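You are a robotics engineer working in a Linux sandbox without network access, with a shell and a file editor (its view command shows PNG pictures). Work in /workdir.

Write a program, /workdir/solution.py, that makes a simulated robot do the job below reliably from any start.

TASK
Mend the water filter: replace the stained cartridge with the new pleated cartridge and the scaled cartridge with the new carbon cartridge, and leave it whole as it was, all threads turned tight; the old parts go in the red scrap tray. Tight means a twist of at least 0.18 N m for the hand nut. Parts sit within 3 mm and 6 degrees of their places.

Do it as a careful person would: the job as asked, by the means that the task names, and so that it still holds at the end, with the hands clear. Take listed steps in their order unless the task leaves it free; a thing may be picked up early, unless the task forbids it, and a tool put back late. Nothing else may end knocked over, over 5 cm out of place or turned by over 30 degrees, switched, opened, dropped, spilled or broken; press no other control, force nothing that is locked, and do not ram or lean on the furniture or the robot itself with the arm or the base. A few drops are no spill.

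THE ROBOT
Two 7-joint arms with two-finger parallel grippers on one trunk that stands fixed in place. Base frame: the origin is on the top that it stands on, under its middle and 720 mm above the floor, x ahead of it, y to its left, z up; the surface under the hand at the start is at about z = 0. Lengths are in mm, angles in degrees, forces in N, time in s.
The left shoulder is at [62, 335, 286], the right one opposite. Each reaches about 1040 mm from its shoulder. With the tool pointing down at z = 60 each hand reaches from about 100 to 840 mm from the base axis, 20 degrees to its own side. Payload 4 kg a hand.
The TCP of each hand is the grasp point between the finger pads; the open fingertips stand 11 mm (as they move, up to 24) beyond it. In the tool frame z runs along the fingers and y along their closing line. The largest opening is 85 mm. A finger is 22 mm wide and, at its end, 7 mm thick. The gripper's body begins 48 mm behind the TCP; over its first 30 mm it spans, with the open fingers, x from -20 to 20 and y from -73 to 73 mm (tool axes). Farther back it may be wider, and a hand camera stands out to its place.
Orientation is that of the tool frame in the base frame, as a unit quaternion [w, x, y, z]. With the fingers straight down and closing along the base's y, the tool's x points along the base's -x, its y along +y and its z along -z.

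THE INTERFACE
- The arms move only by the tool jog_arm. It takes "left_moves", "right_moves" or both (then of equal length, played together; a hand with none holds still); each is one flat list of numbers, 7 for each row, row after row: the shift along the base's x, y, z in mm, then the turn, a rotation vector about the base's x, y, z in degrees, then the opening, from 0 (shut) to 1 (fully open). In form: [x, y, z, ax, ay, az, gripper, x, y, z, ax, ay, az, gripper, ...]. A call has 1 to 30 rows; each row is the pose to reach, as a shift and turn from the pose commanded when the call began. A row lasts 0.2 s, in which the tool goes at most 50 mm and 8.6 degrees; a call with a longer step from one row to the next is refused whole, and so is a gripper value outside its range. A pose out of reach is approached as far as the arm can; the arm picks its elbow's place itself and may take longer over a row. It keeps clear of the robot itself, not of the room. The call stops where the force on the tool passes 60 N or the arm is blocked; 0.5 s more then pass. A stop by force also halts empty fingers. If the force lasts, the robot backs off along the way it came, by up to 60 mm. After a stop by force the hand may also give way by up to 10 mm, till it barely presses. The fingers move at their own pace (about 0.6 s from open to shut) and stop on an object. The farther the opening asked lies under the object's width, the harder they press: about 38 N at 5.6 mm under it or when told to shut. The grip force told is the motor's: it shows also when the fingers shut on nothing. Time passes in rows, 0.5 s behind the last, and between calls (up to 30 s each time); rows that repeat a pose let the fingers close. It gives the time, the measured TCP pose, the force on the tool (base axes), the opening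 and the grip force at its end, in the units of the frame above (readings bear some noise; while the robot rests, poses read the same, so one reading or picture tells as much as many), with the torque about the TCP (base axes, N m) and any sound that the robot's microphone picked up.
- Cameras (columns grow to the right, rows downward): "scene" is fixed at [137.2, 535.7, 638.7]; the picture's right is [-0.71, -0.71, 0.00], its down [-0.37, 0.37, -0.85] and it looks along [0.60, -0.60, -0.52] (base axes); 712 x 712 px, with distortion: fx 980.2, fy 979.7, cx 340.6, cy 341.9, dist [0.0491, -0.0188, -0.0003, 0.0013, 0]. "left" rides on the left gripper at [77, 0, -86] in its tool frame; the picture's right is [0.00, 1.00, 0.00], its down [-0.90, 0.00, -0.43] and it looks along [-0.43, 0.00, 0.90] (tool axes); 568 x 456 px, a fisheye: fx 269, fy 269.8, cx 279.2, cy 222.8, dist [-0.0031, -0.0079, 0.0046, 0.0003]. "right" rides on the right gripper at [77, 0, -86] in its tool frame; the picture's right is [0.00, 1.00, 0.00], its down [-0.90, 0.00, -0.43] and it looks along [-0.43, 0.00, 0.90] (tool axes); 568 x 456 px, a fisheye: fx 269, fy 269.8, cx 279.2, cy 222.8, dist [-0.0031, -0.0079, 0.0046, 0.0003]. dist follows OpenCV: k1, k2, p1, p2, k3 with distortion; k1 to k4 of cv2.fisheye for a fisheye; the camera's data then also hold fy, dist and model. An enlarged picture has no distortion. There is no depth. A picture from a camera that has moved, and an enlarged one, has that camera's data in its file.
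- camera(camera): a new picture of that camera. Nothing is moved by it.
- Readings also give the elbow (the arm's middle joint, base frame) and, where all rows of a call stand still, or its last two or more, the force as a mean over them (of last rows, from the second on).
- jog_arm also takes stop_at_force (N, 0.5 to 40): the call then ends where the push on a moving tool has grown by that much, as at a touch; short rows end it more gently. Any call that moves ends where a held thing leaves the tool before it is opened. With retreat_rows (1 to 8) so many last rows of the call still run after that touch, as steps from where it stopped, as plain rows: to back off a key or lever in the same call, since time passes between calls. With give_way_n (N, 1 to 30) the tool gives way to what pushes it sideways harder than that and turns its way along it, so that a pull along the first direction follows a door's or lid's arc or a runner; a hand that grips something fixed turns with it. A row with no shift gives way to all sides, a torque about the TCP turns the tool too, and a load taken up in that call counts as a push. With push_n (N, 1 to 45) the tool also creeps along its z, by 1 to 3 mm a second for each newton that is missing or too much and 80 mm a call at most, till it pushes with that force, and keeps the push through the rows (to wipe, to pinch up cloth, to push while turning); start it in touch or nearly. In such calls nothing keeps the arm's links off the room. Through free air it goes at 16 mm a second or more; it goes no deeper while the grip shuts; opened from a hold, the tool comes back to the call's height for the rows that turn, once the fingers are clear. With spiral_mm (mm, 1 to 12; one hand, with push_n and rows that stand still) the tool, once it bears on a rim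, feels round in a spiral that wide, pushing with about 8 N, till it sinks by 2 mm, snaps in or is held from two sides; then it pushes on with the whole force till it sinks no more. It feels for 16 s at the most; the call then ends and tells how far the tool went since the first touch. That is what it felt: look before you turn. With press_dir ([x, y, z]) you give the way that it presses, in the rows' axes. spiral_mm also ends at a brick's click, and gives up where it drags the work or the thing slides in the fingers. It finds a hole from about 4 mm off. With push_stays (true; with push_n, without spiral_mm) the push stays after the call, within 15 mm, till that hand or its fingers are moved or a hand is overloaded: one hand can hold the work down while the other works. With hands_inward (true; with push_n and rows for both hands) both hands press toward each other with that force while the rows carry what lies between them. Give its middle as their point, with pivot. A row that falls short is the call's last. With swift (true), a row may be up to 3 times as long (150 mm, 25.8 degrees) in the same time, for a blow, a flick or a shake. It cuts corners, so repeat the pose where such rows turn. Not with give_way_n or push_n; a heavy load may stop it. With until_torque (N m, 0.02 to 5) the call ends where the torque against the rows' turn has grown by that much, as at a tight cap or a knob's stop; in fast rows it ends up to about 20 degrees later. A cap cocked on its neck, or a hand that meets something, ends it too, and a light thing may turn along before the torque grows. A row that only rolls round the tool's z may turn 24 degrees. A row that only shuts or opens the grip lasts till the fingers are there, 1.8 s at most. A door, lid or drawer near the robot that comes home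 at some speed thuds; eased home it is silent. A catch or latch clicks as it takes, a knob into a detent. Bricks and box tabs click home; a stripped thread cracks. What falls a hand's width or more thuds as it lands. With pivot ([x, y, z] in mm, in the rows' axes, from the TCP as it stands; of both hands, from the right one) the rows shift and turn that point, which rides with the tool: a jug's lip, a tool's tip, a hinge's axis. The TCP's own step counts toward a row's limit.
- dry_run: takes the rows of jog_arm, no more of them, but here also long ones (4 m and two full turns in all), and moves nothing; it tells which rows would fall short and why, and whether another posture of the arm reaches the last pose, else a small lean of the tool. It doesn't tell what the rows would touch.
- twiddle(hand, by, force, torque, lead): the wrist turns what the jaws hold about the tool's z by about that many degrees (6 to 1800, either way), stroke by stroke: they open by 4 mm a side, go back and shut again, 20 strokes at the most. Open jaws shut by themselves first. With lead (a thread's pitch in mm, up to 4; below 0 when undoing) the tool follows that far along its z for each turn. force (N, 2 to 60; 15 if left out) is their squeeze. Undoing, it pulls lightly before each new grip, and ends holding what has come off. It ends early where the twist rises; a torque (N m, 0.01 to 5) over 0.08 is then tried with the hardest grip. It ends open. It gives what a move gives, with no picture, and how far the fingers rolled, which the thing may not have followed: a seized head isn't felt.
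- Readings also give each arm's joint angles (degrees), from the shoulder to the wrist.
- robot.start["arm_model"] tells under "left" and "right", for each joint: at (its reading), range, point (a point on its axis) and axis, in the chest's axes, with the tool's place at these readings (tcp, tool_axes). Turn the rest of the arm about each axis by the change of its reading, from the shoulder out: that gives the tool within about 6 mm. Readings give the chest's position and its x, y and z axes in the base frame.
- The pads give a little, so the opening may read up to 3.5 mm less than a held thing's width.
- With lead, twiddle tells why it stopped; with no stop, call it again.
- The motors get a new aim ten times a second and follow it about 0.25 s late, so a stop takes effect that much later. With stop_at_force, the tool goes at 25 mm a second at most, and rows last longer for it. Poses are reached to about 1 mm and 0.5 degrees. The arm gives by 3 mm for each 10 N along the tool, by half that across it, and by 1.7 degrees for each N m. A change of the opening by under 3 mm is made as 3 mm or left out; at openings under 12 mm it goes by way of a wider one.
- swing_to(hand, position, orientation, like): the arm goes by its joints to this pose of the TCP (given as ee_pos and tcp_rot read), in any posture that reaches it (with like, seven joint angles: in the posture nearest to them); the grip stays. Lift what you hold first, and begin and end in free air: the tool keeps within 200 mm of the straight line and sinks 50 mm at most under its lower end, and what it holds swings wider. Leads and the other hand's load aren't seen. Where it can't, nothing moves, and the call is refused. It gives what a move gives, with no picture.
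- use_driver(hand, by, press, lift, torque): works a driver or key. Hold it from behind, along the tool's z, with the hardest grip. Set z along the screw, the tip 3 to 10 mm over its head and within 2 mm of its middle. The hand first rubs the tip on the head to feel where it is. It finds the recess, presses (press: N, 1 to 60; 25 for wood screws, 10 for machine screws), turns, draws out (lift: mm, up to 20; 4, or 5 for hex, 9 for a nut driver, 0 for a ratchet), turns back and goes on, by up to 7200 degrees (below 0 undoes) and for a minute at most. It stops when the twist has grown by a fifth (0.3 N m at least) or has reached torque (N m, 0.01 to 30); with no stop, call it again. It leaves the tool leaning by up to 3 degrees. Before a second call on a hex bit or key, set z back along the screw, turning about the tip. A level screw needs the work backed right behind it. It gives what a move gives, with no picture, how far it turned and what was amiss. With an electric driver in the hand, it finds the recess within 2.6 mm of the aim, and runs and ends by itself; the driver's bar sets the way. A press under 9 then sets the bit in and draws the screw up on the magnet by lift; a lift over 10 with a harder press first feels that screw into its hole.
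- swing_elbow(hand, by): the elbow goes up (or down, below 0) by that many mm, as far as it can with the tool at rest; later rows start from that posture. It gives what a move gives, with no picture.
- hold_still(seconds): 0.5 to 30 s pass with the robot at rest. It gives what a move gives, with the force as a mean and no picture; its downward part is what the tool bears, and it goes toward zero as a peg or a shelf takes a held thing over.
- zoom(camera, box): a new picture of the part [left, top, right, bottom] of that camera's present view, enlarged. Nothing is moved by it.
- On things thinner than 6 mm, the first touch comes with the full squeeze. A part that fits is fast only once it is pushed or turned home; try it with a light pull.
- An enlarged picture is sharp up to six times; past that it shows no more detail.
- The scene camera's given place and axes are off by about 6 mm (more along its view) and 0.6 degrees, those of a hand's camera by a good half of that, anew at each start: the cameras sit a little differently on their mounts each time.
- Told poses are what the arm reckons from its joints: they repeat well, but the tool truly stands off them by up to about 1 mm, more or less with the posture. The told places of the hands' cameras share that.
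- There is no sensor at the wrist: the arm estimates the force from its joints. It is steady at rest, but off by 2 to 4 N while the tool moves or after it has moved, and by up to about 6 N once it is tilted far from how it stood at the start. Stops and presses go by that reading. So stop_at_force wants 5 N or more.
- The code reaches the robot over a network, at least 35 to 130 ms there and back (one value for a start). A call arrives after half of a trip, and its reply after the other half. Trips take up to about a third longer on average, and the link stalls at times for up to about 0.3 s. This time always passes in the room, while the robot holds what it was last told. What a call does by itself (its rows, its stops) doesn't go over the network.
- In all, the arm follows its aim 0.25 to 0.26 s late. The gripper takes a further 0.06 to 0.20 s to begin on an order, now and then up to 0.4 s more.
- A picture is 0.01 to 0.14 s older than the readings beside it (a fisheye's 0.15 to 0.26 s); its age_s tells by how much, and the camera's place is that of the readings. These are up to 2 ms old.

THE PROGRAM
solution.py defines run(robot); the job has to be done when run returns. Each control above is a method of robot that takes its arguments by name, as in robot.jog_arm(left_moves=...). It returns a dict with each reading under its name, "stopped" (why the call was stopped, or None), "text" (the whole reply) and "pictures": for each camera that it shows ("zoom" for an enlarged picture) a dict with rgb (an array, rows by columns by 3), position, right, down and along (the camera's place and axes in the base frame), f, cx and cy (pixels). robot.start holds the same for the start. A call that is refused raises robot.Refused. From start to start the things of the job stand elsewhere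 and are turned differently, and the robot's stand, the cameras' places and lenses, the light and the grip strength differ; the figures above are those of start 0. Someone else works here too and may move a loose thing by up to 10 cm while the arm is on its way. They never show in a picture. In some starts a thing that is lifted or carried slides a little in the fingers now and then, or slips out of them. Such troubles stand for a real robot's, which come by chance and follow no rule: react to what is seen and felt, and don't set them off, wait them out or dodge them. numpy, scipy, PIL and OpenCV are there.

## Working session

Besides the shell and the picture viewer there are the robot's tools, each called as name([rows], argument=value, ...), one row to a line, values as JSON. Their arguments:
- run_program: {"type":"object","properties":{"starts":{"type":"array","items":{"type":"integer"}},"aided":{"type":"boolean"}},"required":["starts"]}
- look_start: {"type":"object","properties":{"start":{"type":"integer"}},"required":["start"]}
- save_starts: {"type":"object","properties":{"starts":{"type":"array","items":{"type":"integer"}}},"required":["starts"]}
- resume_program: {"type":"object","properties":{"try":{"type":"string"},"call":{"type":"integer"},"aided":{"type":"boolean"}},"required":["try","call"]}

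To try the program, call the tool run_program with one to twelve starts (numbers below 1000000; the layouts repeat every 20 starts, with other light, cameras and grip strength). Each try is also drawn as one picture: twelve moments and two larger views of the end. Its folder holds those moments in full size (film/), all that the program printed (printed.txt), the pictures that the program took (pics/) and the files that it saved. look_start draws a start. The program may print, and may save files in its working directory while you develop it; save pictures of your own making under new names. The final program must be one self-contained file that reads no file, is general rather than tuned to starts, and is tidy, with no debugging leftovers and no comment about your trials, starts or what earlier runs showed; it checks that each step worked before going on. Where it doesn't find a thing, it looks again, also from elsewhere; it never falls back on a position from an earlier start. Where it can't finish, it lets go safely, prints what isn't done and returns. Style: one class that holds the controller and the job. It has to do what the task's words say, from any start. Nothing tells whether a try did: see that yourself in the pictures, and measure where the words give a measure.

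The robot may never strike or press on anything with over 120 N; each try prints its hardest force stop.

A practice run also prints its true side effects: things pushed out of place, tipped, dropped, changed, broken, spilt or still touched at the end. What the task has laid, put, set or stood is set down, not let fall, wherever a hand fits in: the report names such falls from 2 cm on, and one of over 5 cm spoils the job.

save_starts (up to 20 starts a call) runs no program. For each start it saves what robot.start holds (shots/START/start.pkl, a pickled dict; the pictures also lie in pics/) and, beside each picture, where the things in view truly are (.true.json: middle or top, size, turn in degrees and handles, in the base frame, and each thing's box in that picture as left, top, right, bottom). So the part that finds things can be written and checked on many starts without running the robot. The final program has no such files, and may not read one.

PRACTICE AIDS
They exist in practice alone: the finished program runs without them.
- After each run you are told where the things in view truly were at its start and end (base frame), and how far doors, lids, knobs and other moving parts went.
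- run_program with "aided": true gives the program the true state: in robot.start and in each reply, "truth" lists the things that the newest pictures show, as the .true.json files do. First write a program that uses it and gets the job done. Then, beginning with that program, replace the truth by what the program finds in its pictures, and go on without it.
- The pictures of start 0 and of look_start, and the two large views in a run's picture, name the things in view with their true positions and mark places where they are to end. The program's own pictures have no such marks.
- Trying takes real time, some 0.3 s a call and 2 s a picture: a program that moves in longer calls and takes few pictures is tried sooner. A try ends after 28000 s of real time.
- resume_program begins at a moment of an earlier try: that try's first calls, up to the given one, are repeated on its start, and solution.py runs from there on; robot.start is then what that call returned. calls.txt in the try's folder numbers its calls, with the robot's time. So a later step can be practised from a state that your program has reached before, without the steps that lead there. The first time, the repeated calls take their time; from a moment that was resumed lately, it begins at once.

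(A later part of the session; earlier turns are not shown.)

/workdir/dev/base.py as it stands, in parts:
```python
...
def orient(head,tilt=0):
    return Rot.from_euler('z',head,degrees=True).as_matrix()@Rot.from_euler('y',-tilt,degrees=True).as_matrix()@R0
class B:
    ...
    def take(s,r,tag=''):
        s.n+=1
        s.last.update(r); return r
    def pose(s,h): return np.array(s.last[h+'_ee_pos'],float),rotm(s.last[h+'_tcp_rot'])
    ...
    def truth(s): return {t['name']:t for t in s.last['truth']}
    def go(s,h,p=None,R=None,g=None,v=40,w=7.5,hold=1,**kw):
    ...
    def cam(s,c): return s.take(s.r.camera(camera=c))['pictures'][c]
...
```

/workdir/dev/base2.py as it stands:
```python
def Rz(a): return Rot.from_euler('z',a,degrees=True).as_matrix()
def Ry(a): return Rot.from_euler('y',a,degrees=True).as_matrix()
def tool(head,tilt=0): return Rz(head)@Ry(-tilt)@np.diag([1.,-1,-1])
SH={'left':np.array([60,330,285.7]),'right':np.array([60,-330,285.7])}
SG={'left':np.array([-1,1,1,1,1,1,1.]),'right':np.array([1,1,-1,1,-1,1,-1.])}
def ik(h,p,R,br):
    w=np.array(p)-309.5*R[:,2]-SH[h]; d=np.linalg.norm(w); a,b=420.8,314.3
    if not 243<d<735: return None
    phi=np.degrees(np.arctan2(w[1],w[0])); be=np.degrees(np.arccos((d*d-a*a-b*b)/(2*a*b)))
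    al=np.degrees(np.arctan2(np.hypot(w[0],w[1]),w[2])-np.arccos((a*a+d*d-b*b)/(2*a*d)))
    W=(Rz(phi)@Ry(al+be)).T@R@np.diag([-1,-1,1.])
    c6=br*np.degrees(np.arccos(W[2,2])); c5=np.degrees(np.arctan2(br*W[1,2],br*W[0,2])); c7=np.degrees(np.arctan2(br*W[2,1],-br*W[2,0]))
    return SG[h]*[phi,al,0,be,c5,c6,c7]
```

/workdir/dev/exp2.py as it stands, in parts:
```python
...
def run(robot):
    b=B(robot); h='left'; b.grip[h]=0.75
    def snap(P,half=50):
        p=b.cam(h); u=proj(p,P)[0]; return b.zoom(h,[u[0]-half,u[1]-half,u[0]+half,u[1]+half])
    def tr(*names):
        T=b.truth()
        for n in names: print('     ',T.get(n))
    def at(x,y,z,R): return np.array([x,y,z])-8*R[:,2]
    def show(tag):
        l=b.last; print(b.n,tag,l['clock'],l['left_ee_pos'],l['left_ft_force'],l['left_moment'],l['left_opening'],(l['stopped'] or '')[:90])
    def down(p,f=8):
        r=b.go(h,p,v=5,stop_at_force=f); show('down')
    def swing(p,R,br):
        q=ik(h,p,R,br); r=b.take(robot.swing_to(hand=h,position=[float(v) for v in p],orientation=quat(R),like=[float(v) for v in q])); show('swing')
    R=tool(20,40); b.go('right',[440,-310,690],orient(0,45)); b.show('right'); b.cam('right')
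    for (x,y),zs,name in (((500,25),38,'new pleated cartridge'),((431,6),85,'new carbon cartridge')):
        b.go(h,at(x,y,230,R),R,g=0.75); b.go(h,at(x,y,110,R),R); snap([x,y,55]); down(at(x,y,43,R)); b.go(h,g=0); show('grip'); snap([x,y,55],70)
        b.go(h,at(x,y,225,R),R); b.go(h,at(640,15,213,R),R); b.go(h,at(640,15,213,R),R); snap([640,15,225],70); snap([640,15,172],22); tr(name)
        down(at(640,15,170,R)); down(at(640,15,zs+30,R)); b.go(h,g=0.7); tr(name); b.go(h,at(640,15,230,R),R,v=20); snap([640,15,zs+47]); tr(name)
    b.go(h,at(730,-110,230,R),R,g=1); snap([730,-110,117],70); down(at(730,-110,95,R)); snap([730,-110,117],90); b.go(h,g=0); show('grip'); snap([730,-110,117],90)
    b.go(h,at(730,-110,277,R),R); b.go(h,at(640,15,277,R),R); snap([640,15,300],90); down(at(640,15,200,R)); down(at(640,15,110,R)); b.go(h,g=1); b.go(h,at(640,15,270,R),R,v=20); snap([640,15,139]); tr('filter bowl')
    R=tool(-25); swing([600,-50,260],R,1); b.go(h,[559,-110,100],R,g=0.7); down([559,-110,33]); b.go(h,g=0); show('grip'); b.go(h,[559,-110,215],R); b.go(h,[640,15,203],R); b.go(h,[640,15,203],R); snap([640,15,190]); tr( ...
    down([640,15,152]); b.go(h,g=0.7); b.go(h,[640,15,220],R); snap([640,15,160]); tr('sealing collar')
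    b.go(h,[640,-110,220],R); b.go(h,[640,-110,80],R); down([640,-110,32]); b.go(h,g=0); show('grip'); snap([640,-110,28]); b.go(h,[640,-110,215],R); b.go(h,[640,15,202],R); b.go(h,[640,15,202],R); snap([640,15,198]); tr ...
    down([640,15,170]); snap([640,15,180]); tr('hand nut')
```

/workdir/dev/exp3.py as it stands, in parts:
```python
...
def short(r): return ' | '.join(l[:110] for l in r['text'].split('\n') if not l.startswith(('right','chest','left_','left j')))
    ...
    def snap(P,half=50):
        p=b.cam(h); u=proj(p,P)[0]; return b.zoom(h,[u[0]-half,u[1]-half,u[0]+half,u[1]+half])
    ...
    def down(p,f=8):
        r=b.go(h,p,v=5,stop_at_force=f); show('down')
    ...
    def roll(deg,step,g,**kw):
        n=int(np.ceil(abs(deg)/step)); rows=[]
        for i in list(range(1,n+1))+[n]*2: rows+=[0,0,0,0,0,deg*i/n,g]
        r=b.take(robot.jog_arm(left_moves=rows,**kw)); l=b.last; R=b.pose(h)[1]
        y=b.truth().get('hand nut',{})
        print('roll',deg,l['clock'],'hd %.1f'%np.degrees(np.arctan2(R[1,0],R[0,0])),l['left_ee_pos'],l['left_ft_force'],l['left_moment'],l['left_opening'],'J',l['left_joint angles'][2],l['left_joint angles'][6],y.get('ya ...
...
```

resume_program(try="011_start0", call=225, aided=true)

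```text
start 0: the program ran to its end; ended at 708 s after 36 calls; force stops 0; side effects: none; picture: runs/012_start0/film.png
truly, at the start (base frame, mm): new pleated cartridge middle [500.0, 25.0, 32.0], turned -177.0 degrees; new carbon cartridge middle [431.0, 6.0, 32.0], turned 45.0 degrees; filter bowl middle [640.0, 15.0, 85.0], turned -180.0 degrees; sealing collar middle [640.0, 15.0, 142.0], turned 180.0 degrees; hand nut middle [640.0, 15.0, 160.0], turned -180.0 degrees; stained cartridge middle [640.0, 15.0, 62.0], turned -180.0 degrees; scaled cartridge middle [640.0, 15.0, 109.0], turned -180.0 degrees; red scrap tray top [830.0, 15.0, 12.0], turned -180.0 degrees
truly, at the end (base frame, mm): new pleated cartridge middle [638.0, 18.0, 62.0], turned 141.0 degrees; new carbon cartridge middle [637.0, 18.0, 109.0], turned 2.0 degrees; filter bowl middle [638.0, 17.0, 84.0], turned 140.0 degrees; sealing collar middle [637.0, 18.0, 142.0], turned 141.0 degrees; hand nut middle [638.0, 18.0, 160.0], turned -82.0 degrees; stained cartridge middle [806.0, 15.0, 36.0], turned 166.0 degrees; scaled cartridge middle [862.0, 15.0, 36.0], turned 166.0 degrees; red scrap tray top [830.0, 15.0, 12.0], turned 180.0 degrees; water filter foot middle [638.0, 18.0, 90.0], turned 138.0 degrees; blue work board middle [640.0, -35.0, 4.0], turned 180.0 degrees; red scrap tray middle [830.0, 15.0, 23.0], turned 180.0 degrees; water filter leaflet middle [655.0, -328.0, 133.0], turned 180.0 degrees
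 
roll 12 677.8 hd 11.4 [640.0, 15.1, 173.9] [1.8, 1.8, 1.5] [-0.23, 0.2, 0.05] 34.8 J 5.9 -37.8 -6.0 [150.0, 169.0] 
roll 12 679.1 hd 23.7 [640.0, 15.1, 173.9] [2.8, 0.9, 0.7] [-0.19, 0.39, 0.04] 34.8 J 8.1 -49.2 6.0 [150.0, 169.0] 
roll 12 680.5 hd 35.6 [640.0, 15.1, 174.0] [2.2, 1.6, 1.5] [-0.19, 0.29, 0.03] 34.8 J 10.2 -60.4 18.0 [150.0, 170.0] 
roll 12 681.8 hd 47.6 [640.0, 15.2, 174.0] [2.6, 0.3, 1.3] [-0.08, 0.35, -0.13] 34.8 J 12.3 -71.6 30.0 [150.0, 170.0] 
roll -12 683.2 hd 35.5 [640.0, 15.2, 173.9] [3.9, 1.2, 0.2] [-0.18, 0.57, -0.22] 34.8 J 10.1 -60.3 18.0 [150.0, 170.0] 
roll -12 684.5 hd 23.7 [640.0, 15.1, 173.8] [1.4, 0.4, 1.8] [-0.23, 0.22, -0.09] 34.8 J 7.9 -49.2 6.0 [150.0, 169.0] 
roll -12 685.9 hd 11.8 [640.0, 15.1, 173.8] [0.0, 1.0, 1.0] [-0.11, 0.12, -0.1] 34.8 J 5.8 -38.1 -5.0 [150.0, 169.0] 
roll -12 688.5 hd -0.3 [640.1, 15.3, 173.5] [3.0, 2.3, 0.0] [-0.22, 0.49, 0.1] 35.1 J 3.5 -26.8 -18.0 [150.0, 169.0] 
roll -12 690.6 hd -12.1 [640.1, 15.4, 173.4] [0.8, 0.5, 0.3] [0.05, 0.13, 0.04] 35.1 J 1.3 -15.7 -30.0 [150.0, 169.0] 
roll -12 691.9 hd -24.2 [639.9, 15.2, 173.4] [2.5, 0.4, -2.5] [0.02, 0.4, 0.05] 34.8 J -1.0 -4.4 -42.0 [150.0, 169.0] 
roll -4 693.3 hd -28.5 [639.8, 15.2, 173.5] [0.2, 2.0, -2.0] [-0.29, 0.54, -0.18] 34.8 J -1.7 -0.4 -46.0 [150.0, 170.0] 
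roll -4 694.6 hd -32.3 [640.1, 14.3, 173.7] [2.3, 0.7, -1.8] [-0.44, 0.22, 0.01] 34.8 J -2.4 3.1 -50.0 [150.0, 170.0] 
roll -4 696.0 hd -36.2 [639.0, 15.2, 173.9] [-2.6, 1.6, -0.7] [-0.11, 0.01, -0.14] 34.8 J -3.2 6.8 -54.0 [150.0, 170.0] 
roll -4 697.3 hd -40.2 [639.8, 17.7, 173.8] [-0.9, 2.2, -0.1] [0.19, 0.26, 0.03] 34.8 J -3.7 10.6 -58.0 [150.0, 170.0] 
roll -4 698.7 hd -44.0 [642.2, 18.2, 173.9] [3.5, 2.2, 0.5] [0.08, 0.27, 0.02] 34.8 J -4.3 14.3 -61.0 [150.0, 170.0] 
roll -4 700.0 hd -48.2 [641.7, 16.0, 174.1] [5.3, 0.3, -2.5] [-0.09, 0.22, -0.14] 34.8 J -5.2 18.1 -66.0 [150.0, 170.0] 
roll -4 701.4 hd -52.2 [640.3, 13.6, 174.1] [4.8, -0.4, -2.3] [-0.62, 0.66, -0.19] 34.8 J -6.2 21.9 -70.0 [150.0, 170.0] 
roll -4 702.7 hd -56.5 [638.1, 12.7, 174.3] [1.3, -0.9, 0.0] [-0.5, 0.7, 0.0] 34.8 J -7.0 25.7 -74.0 [150.0, 170.0] 
roll -4 704.1 hd -60.5 [637.7, 14.5, 174.2] [-0.8, 0.5, 0.9] [-0.11, 0.83, -0.07] 34.8 J -7.6 29.6 -78.0 [150.0, 170.0] 
roll -4 705.4 hd -64.3 [638.5, 16.8, 174.0] [1.2, 2.5, 0.1] [0.01, 0.8, -0.01] 34.8 J -8.1 33.1 -82.0 [150.0, 170.0] 
roll 0.01 708.5 hd -64.3 [639.8, 15.3, 174.0] [2.0, 0.8, 0.7] [0.07, 0.21, 0.1] 52.9 J -8.2 33.1 -82.0 [150.0, 169.0]
```

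```bash
cd /workdir; cut -c1-220 runs/012_start0/printed.txt | head -22
```

```text
clock: 664.3 | fingers rolled: 398.0 | strokes: 5 | stopped: the twist at the wrist rose to the torque asked for
roll 0.01 666.6 hd -20.3 [640.0, 15.3, 174.4] [2.6, 1.8, 0.5] [-0.18, 0.3, -0.2] 53.7 J 0.2 -8.0 -43.0 [150.0, 169.0] 
roll 0.01 669.6 hd -20.3 [639.9, 15.2, 174.4] [2.6, 1.6, 0.6] [-0.2, 0.3, -0.23] 35.6 J 0.2 -8.0 -43.0 [150.0, 169.0] 
roll 4 671.0 hd -16.8 [639.9, 15.2, 174.4] [3.3, 3.5, 0.1] [-0.38, 0.42, -0.36] 35.6 J 0.8 -11.3 -40.0 [150.0, 169.0] 
roll 4 672.4 hd -12.7 [639.9, 15.2, 174.4] [3.3, 2.5, 0.7] [-0.33, 0.55, -0.18] 35.6 J 1.6 -15.2 -36.0 [150.0, 169.0] 
roll 4 673.7 hd -8.6 [639.9, 15.2, 174.4] [3.6, 2.3, 0.5] [-0.34, 0.47, -0.19] 35.6 J 2.3 -19.0 -31.0 [150.0, 169.0] 
roll 4 675.1 hd -4.7 [639.9, 15.2, 174.4] [2.6, 2.7, 0.9] [-0.25, 0.29, -0.33] 35.6 J 3.0 -22.6 -28.0 [150.0, 169.0] 
roll 4 676.4 hd -0.7 [639.9, 15.2, 174.4] [2.4, 2.5, 0.6] [-0.42, 0.34, -0.29] 35.6 J 3.7 -26.4 -23.0 [150.0, 169.0] 
roll 12 677.8 hd 11.4 [640.0, 15.1, 173.9] [1.8, 1.8, 1.5] [-0.23, 0.2, 0.05] 34.8 J 5.9 -37.8 -6.0 [150.0, 169.0] 
roll 12 679.1 hd 23.7 [640.0, 15.1, 173.9] [2.8, 0.9, 0.7] [-0.19, 0.39, 0.04] 34.8 J 8.1 -49.2 6.0 [150.0, 169.0] 
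roll 12 680.5 hd 35.6 [640.0, 15.1, 174.0] [2.2, 1.6, 1.5] [-0.19, 0.29, 0.03] 34.8 J 10.2 -60.4 18.0 [150.0, 170.0] 
roll 12 681.8 hd 47.6 [640.0, 15.2, 174.0] [2.6, 0.3, 1.3] [-0.08, 0.35, -0.13] 34.8 J 12.3 -71.6 30.0 [150.0, 170.0] 
roll -12 683.2 hd 35.5 [640.0, 15.2, 173.9] [3.9, 1.2, 0.2] [-0.18, 0.57, -0.22] 34.8 J 10.1 -60.3 18.0 [150.0, 170.0] 
roll -12 684.5 hd 23.7 [640.0, 15.1, 173.8] [1.4, 0.4, 1.8] [-0.23, 0.22, -0.09] 34.8 J 7.9 -49.2 6.0 [150.0, 169.0] 
roll -12 685.9 hd 11.8 [640.0, 15.1, 173.8] [0.0, 1.0, 1.0] [-0.11, 0.12, -0.1] 34.8 J 5.8 -38.1 -5.0 [150.0, 169.0] 
roll -12 688.5 hd -0.3 [640.1, 15.3, 173.5] [3.0, 2.3, 0.0] [-0.22, 0.49, 0.1] 35.1 J 3.5 -26.8 -18.0 [150.0, 169.0] 
roll -12 690.6 hd -12.1 [640.1, 15.4, 173.4] [0.8, 0.5, 0.3] [0.05, 0.13, 0.04] 35.1 J 1.3 -15.7 -30.0 [150.0, 169.0] 
roll -12 691.9 hd -24.2 [639.9, 15.2, 173.4] [2.5, 0.4, -2.5] [0.02, 0.4, 0.05] 34.8 J -1.0 -4.4 -42.0 [150.0, 169.0] 
roll -4 693.3 hd -28.5 [639.8, 15.2, 173.5] [0.2, 2.0, -2.0] [-0.29, 0.54, -0.18] 34.8 J -1.7 -0.4 -46.0 [150.0, 170.0] 
roll -4 694.6 hd -32.3 [640.1, 14.3, 173.7] [2.3, 0.7, -1.8] [-0.44, 0.22, 0.01] 34.8 J -2.4 3.1 -50.0 [150.0, 170.0] 
roll -4 696.0 hd -36.2 [639.0, 15.2, 173.9] [-2.6, 1.6, -0.7] [-0.11, 0.01, -0.14] 34.8 J -3.2 6.8 -54.0 [150.0, 170.0] 
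roll -4 697.3 hd -40.2 [639.8, 17.7, 173.8] [-0.9, 2.2, -0.1] [0.19, 0.26, 0.03] 34.8 J -3.7 10.6 -58.0 [150.0, 170.0] 
```

```bash
cd /workdir; python3 - <<'E'
s=open('dev/exp2.py').read()
a=s.index("    R=tool(20,40)")
s=s[:a]+'''    def roll(deg,step,g,dz=0,**kw):
        n=max(1,int(np.ceil(abs(deg)/step))); rows=[]
        for i in list(range(1,n+1))+[n]*2: rows+=[0,0,dz*i/n,0,0,deg*i/n,g]
        r=b.take(robot.jog_arm(left_moves=rows,**kw)); l=b.last; R=b.pose(h)[1]
        y=b.truth().get('hand nut',{}); f=b.truth().get('water filter foot',{})
        print('roll',deg,'hd %.1f'%np.degrees(np.arctan2(R[1,0],R[0,0])),l['left_ee_pos'],l['left_ft_force'],l['left_moment'],l['left_opening'],'nut',y.get('yaw'),'foot',f.get('yaw'),f.get('centre'),short(r)[14:])
    b.go(h,[640,15,176],tool(-25),g=0.62); b.go(h,[640,15,176],tool(-25),g=0.62); b.cam(h); roll(0.01,1,0.62)
    b.go(h,g=0); roll(0.01,1,0); roll(0,1,0,-3); roll(0,1,0,-3)
    for i in range(4): roll(10,2,0)
    for i in range(5): roll(-5,2,0)
    for i in range(24): roll(-2,2,0)
    for i in range(6): roll(-5,2,0)
    roll(0,1,0,6);b.go(h,g=0.62); roll(0.01,1,0.62)
'''
open('dev/exp3.py','w').write(s)
E
cat dev/base.py dev/base2.py dev/exp3.py > solution.py
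```

```text
(no output)
```

resume_program(try="011_start0", call=225, aided=true)

```text
start 0: the program ran to its end; ended at 729 s after 50 calls; force stops 0; side effects: none; picture: runs/013_start0/film.png
truly, at the start (base frame, mm): new pleated cartridge middle [500.0, 25.0, 32.0], turned -177.0 degrees; new carbon cartridge middle [431.0, 6.0, 32.0], turned 45.0 degrees; filter bowl middle [640.0, 15.0, 85.0], turned -180.0 degrees; sealing collar middle [640.0, 15.0, 142.0], turned 180.0 degrees; hand nut middle [640.0, 15.0, 160.0], turned -180.0 degrees; stained cartridge middle [640.0, 15.0, 62.0], turned -180.0 degrees; scaled cartridge middle [640.0, 15.0, 109.0], turned -180.0 degrees; red scrap tray top [830.0, 15.0, 12.0], turned -180.0 degrees
truly, at the end (base frame, mm): new pleated cartridge middle [642.0, 16.0, 62.0], turned -180.0 degrees; new carbon cartridge middle [641.0, 15.0, 109.0], turned 42.0 degrees; filter bowl middle [640.0, 15.0, 84.0], turned 175.0 degrees; sealing collar middle [641.0, 15.0, 142.0], turned 167.0 degrees; hand nut middle [641.0, 16.0, 159.0], turned -99.0 degrees; stained cartridge middle [806.0, 15.0, 36.0], turned 166.0 degrees; scaled cartridge middle [862.0, 15.0, 36.0], turned 166.0 degrees; red scrap tray top [830.0, 15.0, 12.0], turned 180.0 degrees; water filter foot middle [641.0, 16.0, 90.0], turned 177.0 degrees; blue work board middle [640.0, -35.0, 4.0], turned 180.0 degrees; red scrap tray middle [830.0, 15.0, 23.0], turned 180.0 degrees; water filter leaflet middle [655.0, -328.0, 133.0], turned 180.0 degrees
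.1, 8.4] [0.01, 0.55, 0.15] 34.8 nut -49.0 foot 180.0 [640.0, 15.0, 90.0] 
roll -2 hd -35.2 [640.7, 14.6, 176.4] [2.1, 1.4, 8.7] [0.04, 0.29, 0.31] 34.8 nut -51.0 foot 180.0 [640.0, 15.0, 90.0] 
roll -2 hd -37.5 [640.7, 14.6, 176.4] [2.0, 2.5, 8.5] [-0.28, 0.51, 0.31] 34.8 nut -53.0 foot 180.0 [640.0, 15.0, 90.0] 
roll -2 hd -39.4 [640.7, 14.6, 176.4] [0.4, 2.6, 7.6] [-0.27, 0.09, 0.39] 34.8 nut -55.0 foot 180.0 [640.0, 15.0, 90.0] 
roll -2 hd -41.5 [640.7, 14.6, 176.3] [1.2, 1.7, 7.0] [0.1, 0.06, 0.4] 34.8 nut -57.0 foot 180.0 [640.0, 15.0, 90.0] 
roll -2 hd -43.3 [640.7, 14.6, 176.3] [1.2, 2.8, 7.4] [-0.31, 0.23, 0.38] 34.8 nut -58.0 foot 179.0 [641.0, 15.0, 90.0] 
roll -2 hd -45.3 [640.7, 14.5, 176.3] [1.5, 2.2, 8.0] [-0.19, 0.27, 0.44] 34.8 nut -60.0 foot 179.0 [641.0, 15.0, 90.0] 
roll -2 hd -47.2 [640.8, 14.5, 176.3] [1.2, 0.9, 6.8] [0.13, 0.23, 0.33] 34.8 nut -62.0 foot 179.0 [641.0, 15.0, 90.0] 
roll -2 hd -49.2 [640.7, 14.5, 176.3] [1.6, 1.4, 5.6] [-0.28, 0.35, 0.33] 34.8 nut -64.0 foot 179.0 [641.0, 15.0, 90.0] 
roll -2 hd -51.1 [640.8, 14.5, 176.3] [0.5, 1.4, 6.6] [0.04, 0.09, 0.27] 34.8 nut -66.0 foot 179.0 [641.0, 15.0, 90.0] 
roll -2 hd -53.0 [640.8, 14.4, 176.2] [0.1, 0.7, 6.1] [-0.04, -0.11, 0.4] 34.8 nut -68.0 foot 179.0 [641.0, 15.0, 90.0] 
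roll -2 hd -55.0 [640.9, 14.4, 176.2] [-1.6, 1.0, 6.3] [0.06, -0.12, 0.41] 34.8 nut -69.0 foot 179.0 [641.0, 15.0, 90.0] 
roll -2 hd -57.1 [640.8, 14.3, 176.2] [-1.1, 1.5, 6.5] [-0.14, -0.03, 0.24] 34.8 nut -71.0 foot 179.0 [641.0, 15.0, 90.0] 
roll -5 hd -62.1 [640.8, 14.2, 176.3] [-0.8, -0.1, 7.8] [-0.23, 0.07, 0.32] 34.8 nut -76.0 foot 179.0 [641.0, 15.0, 90.0] 
roll -5 hd -67.2 [640.8, 14.2, 176.2] [-0.7, 0.6, 8.7] [0.01, 0.34, 0.53] 34.8 nut -81.0 foot 179.0 [641.0, 15.0, 90.0] 
roll -5 hd -71.8 [640.8, 14.1, 176.2] [-1.5, -0.1, 8.3] [-0.22, -0.05, 0.62] 34.8 nut -85.0 foot 179.0 [641.0, 15.0, 90.0] 
roll -5 hd -76.7 [640.8, 14.1, 176.1] [-1.1, 1.7, 7.6] [-0.28, 0.06, 0.44] 35.1 nut -90.0 foot 179.0 [641.0, 15.0, 90.0] 
roll -5 hd -81.6 [640.9, 14.2, 176.1] [1.5, 1.8, 6.7] [-0.47, 0.16, 0.52] 35.1 nut -94.0 foot 178.0 [641.0, 15.0, 90.0] 
roll -5 hd -86.5 [640.9, 14.2, 176.0] [0.2, 1.5, 7.0] [-0.31, 0.09, 0.62] 35.1 nut -99.0 foot 178.0 [641.0, 15.0, 90.0] 
roll 0 hd -87.4 [640.7, 14.4, 176.0] [3.4, 0.5, 1.1] [-0.1, -0.22, 0.52] 35.1 nut -99.0 foot 177.0 [641.0, 16.0, 90.0] 
roll 0.01 hd -87.9 [639.5, 14.5, 176.9] [2.1, 1.8, 0.3] [-0.35, 0.37, -0.07] 53.2 nut -99.0 foot 177.0 [641.0, 16.0, 90.0]
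```

```bash
cd /workdir; cut -c1-220 runs/013_start0/printed.txt | head -32
```

```text
roll 0.01 hd -24.8 [639.9, 15.2, 176.7] [3.5, 1.7, -0.5] [-0.31, 0.42, -0.12] 53.7 nut -43.0 foot -180.0 [640.0, 15.0, 90.0] 
roll 0.01 hd -25.0 [639.9, 15.4, 176.8] [4.5, 1.8, -0.6] [-0.55, 0.52, -0.07] 35.1 nut -43.0 foot -180.0 [640.0, 15.0, 90.0] 
roll 0 hd -25.0 [639.9, 15.4, 176.8] [2.0, 2.5, 4.2] [-0.39, 0.29, -0.05] 35.1 nut -43.0 foot -180.0 [640.0, 15.0, 90.0] 
roll 0 hd -25.0 [640.0, 15.4, 176.8] [0.2, 2.7, 7.7] [-0.28, 0.26, -0.1] 35.1 nut -43.0 foot -180.0 [640.0, 15.0, 90.0] 
roll 10 hd -15.4 [639.9, 15.3, 176.9] [-1.6, 2.6, 8.1] [0.05, 0.28, -0.27] 35.1 nut -33.0 foot -180.0 [640.0, 15.0, 90.0] 
roll 10 hd -5.3 [639.9, 15.2, 177.0] [-0.9, 3.2, 8.8] [-0.14, 0.3, -0.17] 35.1 nut -23.0 foot -180.0 [640.0, 15.0, 90.0] 
roll 10 hd 4.8 [640.0, 15.0, 177.0] [0.9, 3.4, 9.7] [-0.29, 0.45, -0.07] 35.1 nut -13.0 foot -180.0 [640.0, 15.0, 90.0] 
roll 10 hd 14.5 [640.1, 15.0, 177.0] [0.3, 2.8, 9.4] [0.05, 0.46, -0.05] 35.1 nut -3.0 foot -180.0 [640.0, 15.0, 90.0] 
roll -5 hd 10.2 [640.1, 15.0, 176.9] [0.7, 1.3, 9.4] [-0.07, 0.48, 0.12] 35.1 nut -7.0 foot -180.0 [640.0, 15.0, 90.0] 
roll -5 hd 5.5 [640.2, 15.0, 176.8] [0.6, 2.9, 8.4] [-0.21, 0.54, 0.02] 35.1 nut -12.0 foot -180.0 [640.0, 15.0, 90.0] 
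roll -5 hd 0.5 [640.2, 15.1, 176.7] [0.1, 3.1, 8.9] [-0.25, 0.28, 0.11] 35.1 nut -17.0 foot -180.0 [640.0, 15.0, 90.0] 
roll -5 hd -4.8 [640.3, 15.1, 176.7] [0.1, 1.8, 9.0] [0.12, 0.33, -0.04] 35.1 nut -22.0 foot -180.0 [640.0, 15.0, 90.0] 
roll -5 hd -9.4 [640.3, 15.0, 176.7] [-0.3, 2.0, 8.7] [-0.01, 0.38, 0.11] 35.1 nut -26.0 foot -180.0 [640.0, 15.0, 90.0] 
roll -2 hd -11.6 [640.4, 15.1, 176.7] [-0.9, 2.6, 8.6] [0.09, 0.34, 0.16] 34.8 nut -29.0 foot -180.0 [640.0, 15.0, 90.0] 
roll -2 hd -13.4 [640.3, 15.0, 176.7] [0.4, 3.8, 9.2] [-0.19, 0.51, 0.26] 34.8 nut -30.0 foot 180.0 [640.0, 15.0, 90.0] 
roll -2 hd -15.5 [640.4, 15.1, 176.7] [0.0, 2.7, 8.3] [0.07, 0.4, 0.3] 34.8 nut -32.0 foot 180.0 [640.0, 15.0, 90.0] 
roll -2 hd -17.5 [640.4, 15.0, 176.6] [0.7, 3.5, 9.0] [-0.05, 0.58, 0.42] 34.8 nut -34.0 foot 180.0 [640.0, 15.0, 90.0] 
roll -2 hd -19.3 [640.5, 14.8, 176.5] [1.1, 4.2, 9.2] [-0.12, 0.52, 0.42] 34.8 nut -36.0 foot 180.0 [640.0, 15.0, 90.0] 
roll -2 hd -21.3 [640.5, 14.8, 176.5] [0.7, 3.5, 8.4] [0.13, 0.28, 0.23] 34.8 nut -38.0 foot 180.0 [640.0, 15.0, 90.0] 
roll -2 hd -23.7 [640.6, 14.7, 176.5] [0.6, 3.1, 8.9] [0.03, 0.31, 0.21] 34.8 nut -40.0 foot 180.0 [640.0, 15.0, 90.0] 
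roll -2 hd -25.4 [640.6, 14.7, 176.5] [-0.1, 2.1, 8.8] [0.16, 0.25, 0.25] 34.8 nut -42.0 foot 180.0 [640.0, 15.0, 90.0] 
roll -2 hd -27.3 [640.6, 14.7, 176.4] [0.5, 1.9, 9.0] [0.09, 0.26, 0.17] 34.8 nut -43.0 foot 180.0 [640.0, 15.0, 90.0] 
roll -2 hd -29.4 [640.7, 14.6, 176.4] [0.6, 2.2, 8.3] [0.11, 0.29, 0.09] 34.8 nut -45.0 foot 180.0 [640.0, 15.0, 90.0] 
roll -2 hd -31.5 [640.7, 14.6, 176.4] [1.3, 3.2, 8.5] [0.04, 0.53, 0.08] 34.8 nut -47.0 foot 180.0 [640.0, 15.0, 90.0] 
roll -2 hd -33.1 [640.7, 14.6, 176.4] [2.3, 2.1, 8.4] [0.01, 0.55, 0.15] 34.8 nut -49.0 foot 180.0 [640.0, 15.0, 90.0] 
roll -2 hd -35.2 [640.7, 14.6, 176.4] [2.1, 1.4, 8.7] [0.04, 0.29, 0.31] 34.8 nut -51.0 foot 180.0 [640.0, 15.0, 90.0] 
roll -2 hd -37.5 [640.7, 14.6, 176.4] [2.0, 2.5, 8.5] [-0.28, 0.51, 0.31] 34.8 nut -53.0 foot 180.0 [640.0, 15.0, 90.0] 
roll -2 hd -39.4 [640.7, 14.6, 176.4] [0.4, 2.6, 7.6] [-0.27, 0.09, 0.39] 34.8 nut -55.0 foot 180.0 [640.0, 15.0, 90.0] 
roll -2 hd -41.5 [640.7, 14.6, 176.3] [1.2, 1.7, 7.0] [0.1, 0.06, 0.4] 34.8 nut -57.0 foot 180.0 [640.0, 15.0, 90.0] 
roll -2 hd -43.3 [640.7, 14.6, 176.3] [1.2, 2.8, 7.4] [-0.31, 0.23, 0.38] 34.8 nut -58.0 foot 179.0 [641.0, 15.0, 90.0] 
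roll -2 hd -45.3 [640.7, 14.5, 176.3] [1.5, 2.2, 8.0] [-0.19, 0.27, 0.44] 34.8 nut -60.0 foot 179.0 [641.0, 15.0, 90.0] 
roll -2 hd -47.2 [640.8, 14.5, 176.3] [1.2, 0.9, 6.8] [0.13, 0.23, 0.33] 34.8 nut -62.0 foot 179.0 [641.0, 15.0, 90.0] 
```

```bash
cd /workdir; python3 - <<'E'
s=open('dev/exp2.py').read()
a=s.index("    R=tool(20,40)")
s=s[:a]+'''    t0=time.time()
    def roll(deg,step,g,dz=0,hold=2,**kw):
        n=max(1,int(np.ceil(abs(deg)/step))); rows=[]
        for i in list(range(1,n+1))+[n]*hold: rows+=[0,0,dz*i/n,0,0,deg*i/n,g]
        r=b.take(robot.jog_arm(left_moves=rows,**kw)); l=b.last; R=b.pose(h)[1]
        y=b.truth().get('hand nut',{}); f=b.truth().get('water filter foot',{})
        print('roll',deg,'t',l['clock'],int(time.time()-t0),'hd %.1f tilt %.1f'%(np.degrees(np.arctan2(R[1,0],R[0,0])),np.degrees(np.arccos(-R[2,2]))),l['left_ee_pos'],l['left_ft_force'],l['left_moment'][2],l['left_opening'],'J',l['left_joint angles'][2],l['left_joint angles'][6],'nut',y.get('yaw'),y.get('centre'),y.get('tilt'),'foot',f.get('yaw'),f.get('centre'),short(r)[14:])
        return r
    x,y,_=b.truth()['hand nut']['centre']
    b.go('right',[440,-310,690],orient(0,45))
    rad=np.degrees(np.arctan2(y-330,x-60)); p,R=b.pose(h)
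    b.go(h,[x,y,240],R,g=0.62); hd=np.degrees(np.arctan2(R[1,0],R[0,0]))%360
    roll(rad+100-hd,22,0.62); roll(-257,22,0.62)
    R=tool(rad-157); b.go(h,[x,y,200],R); b.cam(h); b.go(h,[x,y,175],R); b.go(h,[x,y,175],R)
    z=175
    for i in range(9):
        roll(0,1,0,hold=0)
        if i==0: roll(45,6,0,push_n=15); roll(270,22.5,0,push_n=5)
        else: roll(315,22.5,0,push_n=5)
        if i==8: break
        roll(0,1,0.58,hold=0); roll(-315,22.5,0.58,hold=0); z=b.truth()['hand nut']['centre'][2]+15; b.go(h,[x,y,z],R)
    roll(0,1,0,dz=30); snap([x,y,200]); R=tool(rad+158); b.go(h,[x,y,205],R); down([x,y,170])
    for i in range(9):
        r=roll(-315,22.5,0,push_n=6,until_torque=0.3)
        if r['stopped']: break
        roll(0,1,0.58,hold=0); roll(315,22.5,0.58,hold=0); z=b.truth()['hand nut']['centre'][2]+15; b.go(h,[x,y,z],R); roll(0,1,0,hold=0)
    roll(0,1,0.58); b.go(h,[x,y,175],tool(rad+158)); 
    for i in range(12):
        roll(0,1,0); r=roll(-15,3,0,push_n=20); roll(0,1,0); roll(0,1,0.58)
        if 'crack' in r['text']: break
'''
open('dev/exp3.py','w').write(s)
E
cat dev/base.py dev/base2.py dev/exp3.py > solution.py
```

```text
(no output)
```

run_program(starts=[1,3], aided=true)

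```text
start 1: the program ran to its end; ended at 295 s after 117 calls; force stops 0; side effects: none; picture: runs/014_start1/film.png
truly, at the start (base frame, mm): new pleated cartridge middle [502.0, -4.0, 32.0], turned -5.0 degrees; new carbon cartridge middle [402.0, -26.0, 32.0], turned -124.0 degrees; filter bowl middle [640.0, 15.0, 85.0], turned -180.0 degrees; sealing collar middle [640.0, 15.0, 142.0], turned 180.0 degrees; hand nut middle [640.0, 15.0, 160.0], turned -180.0 degrees; stained cartridge middle [640.0, 15.0, 62.0], turned -180.0 degrees; scaled cartridge middle [640.0, 15.0, 109.0], turned 180.0 degrees; red scrap tray top [830.0, 15.0, 12.0], turned -180.0 degrees
truly, at the end (base frame, mm): new pleated cartridge middle [502.0, -4.0, 32.0], turned -5.0 degrees; new carbon cartridge middle [402.0, -26.0, 32.0], turned -124.0 degrees; filter bowl middle [640.0, 15.0, 85.0], turned 179.0 degrees; sealing collar middle [641.0, 15.0, 143.0], turned -133.0 degrees; hand nut middle [640.0, 15.0, 165.0], turned -21.0 degrees; stained cartridge middle [640.0, 15.0, 62.0], turned -180.0 degrees; scaled cartridge middle [640.0, 15.0, 109.0], turned -180.0 degrees; red scrap tray top [830.0, 15.0, 12.0], turned 180.0 degrees; water filter foot middle [640.0, 15.0, 90.0], turned -180.0 degrees; blue work board middle [640.0, -35.0, 4.0], turned 180.0 degrees; red scrap tray middle [830.0, 15.0, 23.0], turned 180.0 degrees; water filter leaflet middle [645.0, -331.0, 133.0], turned -179.0 degrees
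, 15.0, 90.0] 
roll 0 t 280.5 608 hd 130.7 tilt 0.3 [639.8, 15.4, 175.8] [0.9, 0.4, 0.0] 0.07 49.5 J -103.4 175.7 nut -21.0 [640.0, 15.0, 165.0] 0 foot -180.0 [640.0, 15.0, 90.0] 
roll 0 t 282.1 611 hd 130.7 tilt 0.3 [639.8, 15.4, 175.9] [0.9, 0.2, 0.2] 0.06 35.7 J -103.4 175.7 nut -21.0 [640.0, 15.0, 165.0] 0 foot -180.0 [640.0, 15.0, 90.0] 
roll -15 t 282.8 613 hd 130.7 tilt 0.3 [639.8, 15.4, 175.9] [0.8, 0.2, 0.3] 0.06 35.7 J -103.4 175.7 nut -21.0 [640.0, 15.0, 165.0] 0 foot -180.0 [640.0, 15.0, 90.0]  left hand out of reach, approached as far as the arm can: row 1 (row 1: joint 7 at its end (1 is at the should
roll 0 t 284.0 615 hd 130.7 tilt 0.3 [639.8, 15.4, 175.9] [0.8, 0.2, 0.2] 0.07 35.7 J -103.4 175.7 nut -21.0 [640.0, 15.0, 165.0] 0 foot -180.0 [640.0, 15.0, 90.0] 
roll 0 t 285.5 617 hd 130.7 tilt 0.3 [639.8, 15.4, 175.9] [0.8, 0.3, 0.1] 0.06 49.5 J -103.4 175.7 nut -21.0 [640.0, 15.0, 165.0] 0 foot -180.0 [640.0, 15.0, 90.0] 
roll 0 t 286.9 619 hd 130.7 tilt 0.3 [639.9, 15.4, 176.0] [1.0, 0.2, 0.5] 0.07 35.7 J -103.4 175.7 nut -21.0 [640.0, 15.0, 165.0] 0 foot -180.0 [640.0, 15.0, 90.0] 
roll -15 t 287.6 621 hd 130.7 tilt 0.3 [639.9, 15.4, 176.0] [0.9, 0.3, 0.5] 0.07 35.7 J -103.4 175.7 nut -21.0 [640.0, 15.0, 165.0] 0 foot -180.0 [640.0, 15.0, 90.0]  left hand out of reach, approached as far as the arm can: row 1 (row 1: joint 7 at its end (1 is at the should
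roll 0 t 288.8 624 hd 130.7 tilt 0.3 [639.9, 15.4, 176.0] [0.8, 0.3, 0.6] 0.07 35.7 J -103.4 175.7 nut -21.0 [640.0, 15.0, 165.0] 0 foot -180.0 [640.0, 15.0, 90.0] 
roll 0 t 290.5 626 hd 130.7 tilt 0.3 [639.9, 15.4, 175.9] [0.9, 0.3, 0.1] 0.07 49.5 J -103.4 175.7 nut -21.0 [640.0, 15.0, 165.0] 0 foot -180.0 [640.0, 15.0, 90.0] 
roll 0 t 292.1 629 hd 130.7 tilt 0.3 [639.9, 15.4, 176.0] [1.0, 0.4, 2.7] 0.07 35.7 J -103.4 175.7 nut -21.0 [640.0, 15.0, 165.0] 0 foot -180.0 [640.0, 15.0, 90.0] 
roll -15 t 292.8 630 hd 130.7 tilt 0.3 [639.9, 15.4, 176.0] [0.9, 0.2, 2.6] 0.08 35.7 J -103.4 175.7 nut -21.0 [640.0, 15.0, 165.0] 0 foot -180.0 [640.0, 15.0, 90.0]  left hand out of reach, approached as far as the arm can: row 1 (row 1: joint 7 at its end (1 is at the should
roll 0 t 293.9 633 hd 130.7 tilt 0.3 [639.9, 15.4, 176.0] [0.9, 0.4, 2.8] 0.07 35.7 J -103.4 175.7 nut -21.0 [640.0, 15.0, 165.0] 0 foot -180.0 [640.0, 15.0, 90.0] 
roll 0 t 295.3 635 hd 130.7 tilt 0.3 [639.8, 15.5, 175.4] [-0.1, 0.6, 1.1] 0.18 49.5 J -103.4 175.6 nut -21.0 [640.0, 15.0, 165.0] 0 foot -180.0 [640.0, 15.0, 90.0]

start 3: the program ran to its end; ended at 390 s after 142 calls; force stops 0; side effects: none; picture: runs/014_start3/film.png
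truly, at the start (base frame, mm): new pleated cartridge middle [356.0, -196.0, 32.0], turned 39.0 degrees; new carbon cartridge middle [280.0, -130.0, 32.0], turned 63.0 degrees; filter bowl middle [285.0, 40.0, 85.0], turned -90.0 degrees; sealing collar middle [285.0, 40.0, 142.0], turned -90.0 degrees; hand nut middle [285.0, 40.0, 160.0], turned -90.0 degrees; stained cartridge middle [285.0, 40.0, 62.0], turned -90.0 degrees; scaled cartridge middle [285.0, 40.0, 109.0], turned -90.0 degrees; red scrap tray top [285.0, 230.0, 12.0], turned -90.0 degrees; water filter leaflet middle [635.0, 56.0, 133.0], turned -90.0 degrees; red scrap tray middle [285.0, 230.0, 23.0], turned -90.0 degrees; blue work board middle [335.0, 40.0, 4.0], turned -90.0 degrees; water filter foot middle [285.0, 40.0, 90.0], turned -90.0 degrees
truly, at the end (base frame, mm): new pleated cartridge middle [356.0, -196.0, 32.0], turned 39.0 degrees; new carbon cartridge middle [280.0, -130.0, 32.0], turned 63.0 degrees; filter bowl middle [286.0, 39.0, 84.0], turned -93.0 degrees; sealing collar middle [286.0, 39.0, 142.0], turned -47.0 degrees; hand nut middle [286.0, 40.0, 160.0], turned 163.0 degrees; stained cartridge middle [286.0, 40.0, 62.0], turned -91.0 degrees; scaled cartridge middle [286.0, 40.0, 109.0], turned -91.0 degrees; red scrap tray top [285.0, 230.0, 12.0], turned -90.0 degrees; water filter foot middle [286.0, 40.0, 90.0], turned -91.0 degrees; blue work board middle [335.0, 40.0, 4.0], turned -90.0 degrees; red scrap tray middle [285.0, 230.0, 23.0], turned -90.0 degrees; water filter leaflet middle [635.0, 56.0, 133.0], turned -90.0 degrees
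 90.0] 
roll 0 t 374.7 910 hd 53.4 tilt 0.4 [282.7, 35.7, 172.8] [0.7, -1.0, -1.7] -0.08 49.3 J -122.3 174.5 nut 163.0 [286.0, 40.0, 160.0] 0 foot -91.0 [286.0, 40.0, 90.0] 
roll 0 t 376.1 912 hd 53.4 tilt 0.4 [282.7, 35.7, 172.9] [0.7, -1.0, -1.4] -0.06 35.3 J -122.3 174.5 nut 163.0 [286.0, 40.0, 160.0] 0 foot -91.0 [286.0, 40.0, 90.0] 
roll -15 t 376.9 913 hd 53.4 tilt 0.4 [282.7, 35.7, 172.9] [0.7, -1.1, -1.2] -0.07 35.3 J -122.3 174.5 nut 163.0 [286.0, 40.0, 160.0] 0 foot -91.0 [286.0, 40.0, 90.0]  left hand out of reach, approached as far as the arm can: row 1 (row 1: joint 6, 7 at its end (1 is at the sho
roll 0 t 378.1 916 hd 53.5 tilt 0.4 [282.7, 35.7, 172.9] [0.7, -1.2, -1.5] -0.07 35.3 J -122.3 174.5 nut 163.0 [286.0, 40.0, 160.0] 0 foot -91.0 [286.0, 40.0, 90.0] 
roll 0 t 379.5 917 hd 53.4 tilt 0.4 [282.7, 35.7, 172.8] [0.6, -1.1, -1.7] -0.08 49.3 J -122.3 174.5 nut 163.0 [286.0, 40.0, 160.0] 0 foot -91.0 [286.0, 40.0, 90.0] 
roll 0 t 380.9 920 hd 53.5 tilt 0.4 [282.7, 35.7, 172.9] [1.0, -1.4, -1.7] -0.03 35.3 J -122.3 174.5 nut 163.0 [286.0, 40.0, 160.0] 0 foot -91.0 [286.0, 40.0, 90.0] 
roll -15 t 381.7 921 hd 53.5 tilt 0.3 [282.8, 35.7, 172.9] [0.5, -1.2, -1.8] -0.08 35.3 J -122.2 174.5 nut 163.0 [286.0, 40.0, 160.0] 0 foot -91.0 [286.0, 40.0, 90.0]  left hand out of reach, approached as far as the arm can: row 1 (row 1: joint 6, 7 at its end (1 is at the sho
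roll 0 t 382.9 924 hd 53.5 tilt 0.4 [282.7, 35.7, 172.9] [0.9, -1.4, -1.7] 0.01 35.3 J -122.2 174.4 nut 163.0 [286.0, 40.0, 160.0] 0 foot -91.0 [286.0, 40.0, 90.0] 
roll 0 t 384.7 926 hd 53.4 tilt 0.3 [282.8, 35.7, 172.9] [0.4, -0.3, -1.2] -0.01 49.3 J -122.2 174.6 nut 163.0 [286.0, 40.0, 160.0] 0 foot -91.0 [286.0, 40.0, 90.0] 
roll 0 t 386.3 929 hd 53.4 tilt 0.4 [282.7, 35.7, 173.0] [0.2, -0.2, -1.3] -0.02 35.3 J -122.2 174.5 nut 163.0 [286.0, 40.0, 160.0] 0 foot -91.0 [286.0, 40.0, 90.0] 
roll -15 t 387.1 930 hd 53.5 tilt 0.4 [282.8, 35.7, 173.0] [0.0, 0.0, -0.9] -0.01 35.3 J -122.2 174.5 nut 163.0 [286.0, 40.0, 160.0] 0 foot -91.0 [286.0, 40.0, 90.0]  left hand out of reach, approached as far as the arm can: row 1 (row 1: joint 6, 7 at its end (1 is at the sho
roll 0 t 388.2 933 hd 53.5 tilt 0.4 [282.8, 35.7, 173.0] [0.1, -0.1, -1.2] 0.02 35.3 J -122.2 174.5 nut 163.0 [286.0, 40.0, 160.0] 0 foot -91.0 [286.0, 40.0, 90.0] 
roll 0 t 389.7 934 hd 53.5 tilt 0.4 [282.8, 35.6, 172.4] [0.3, 0.5, 0.0] -0.04 49.3 J -122.2 174.5 nut 163.0 [286.0, 40.0, 160.0] 0 foot -91.0 [286.0, 40.0, 90.0]
```

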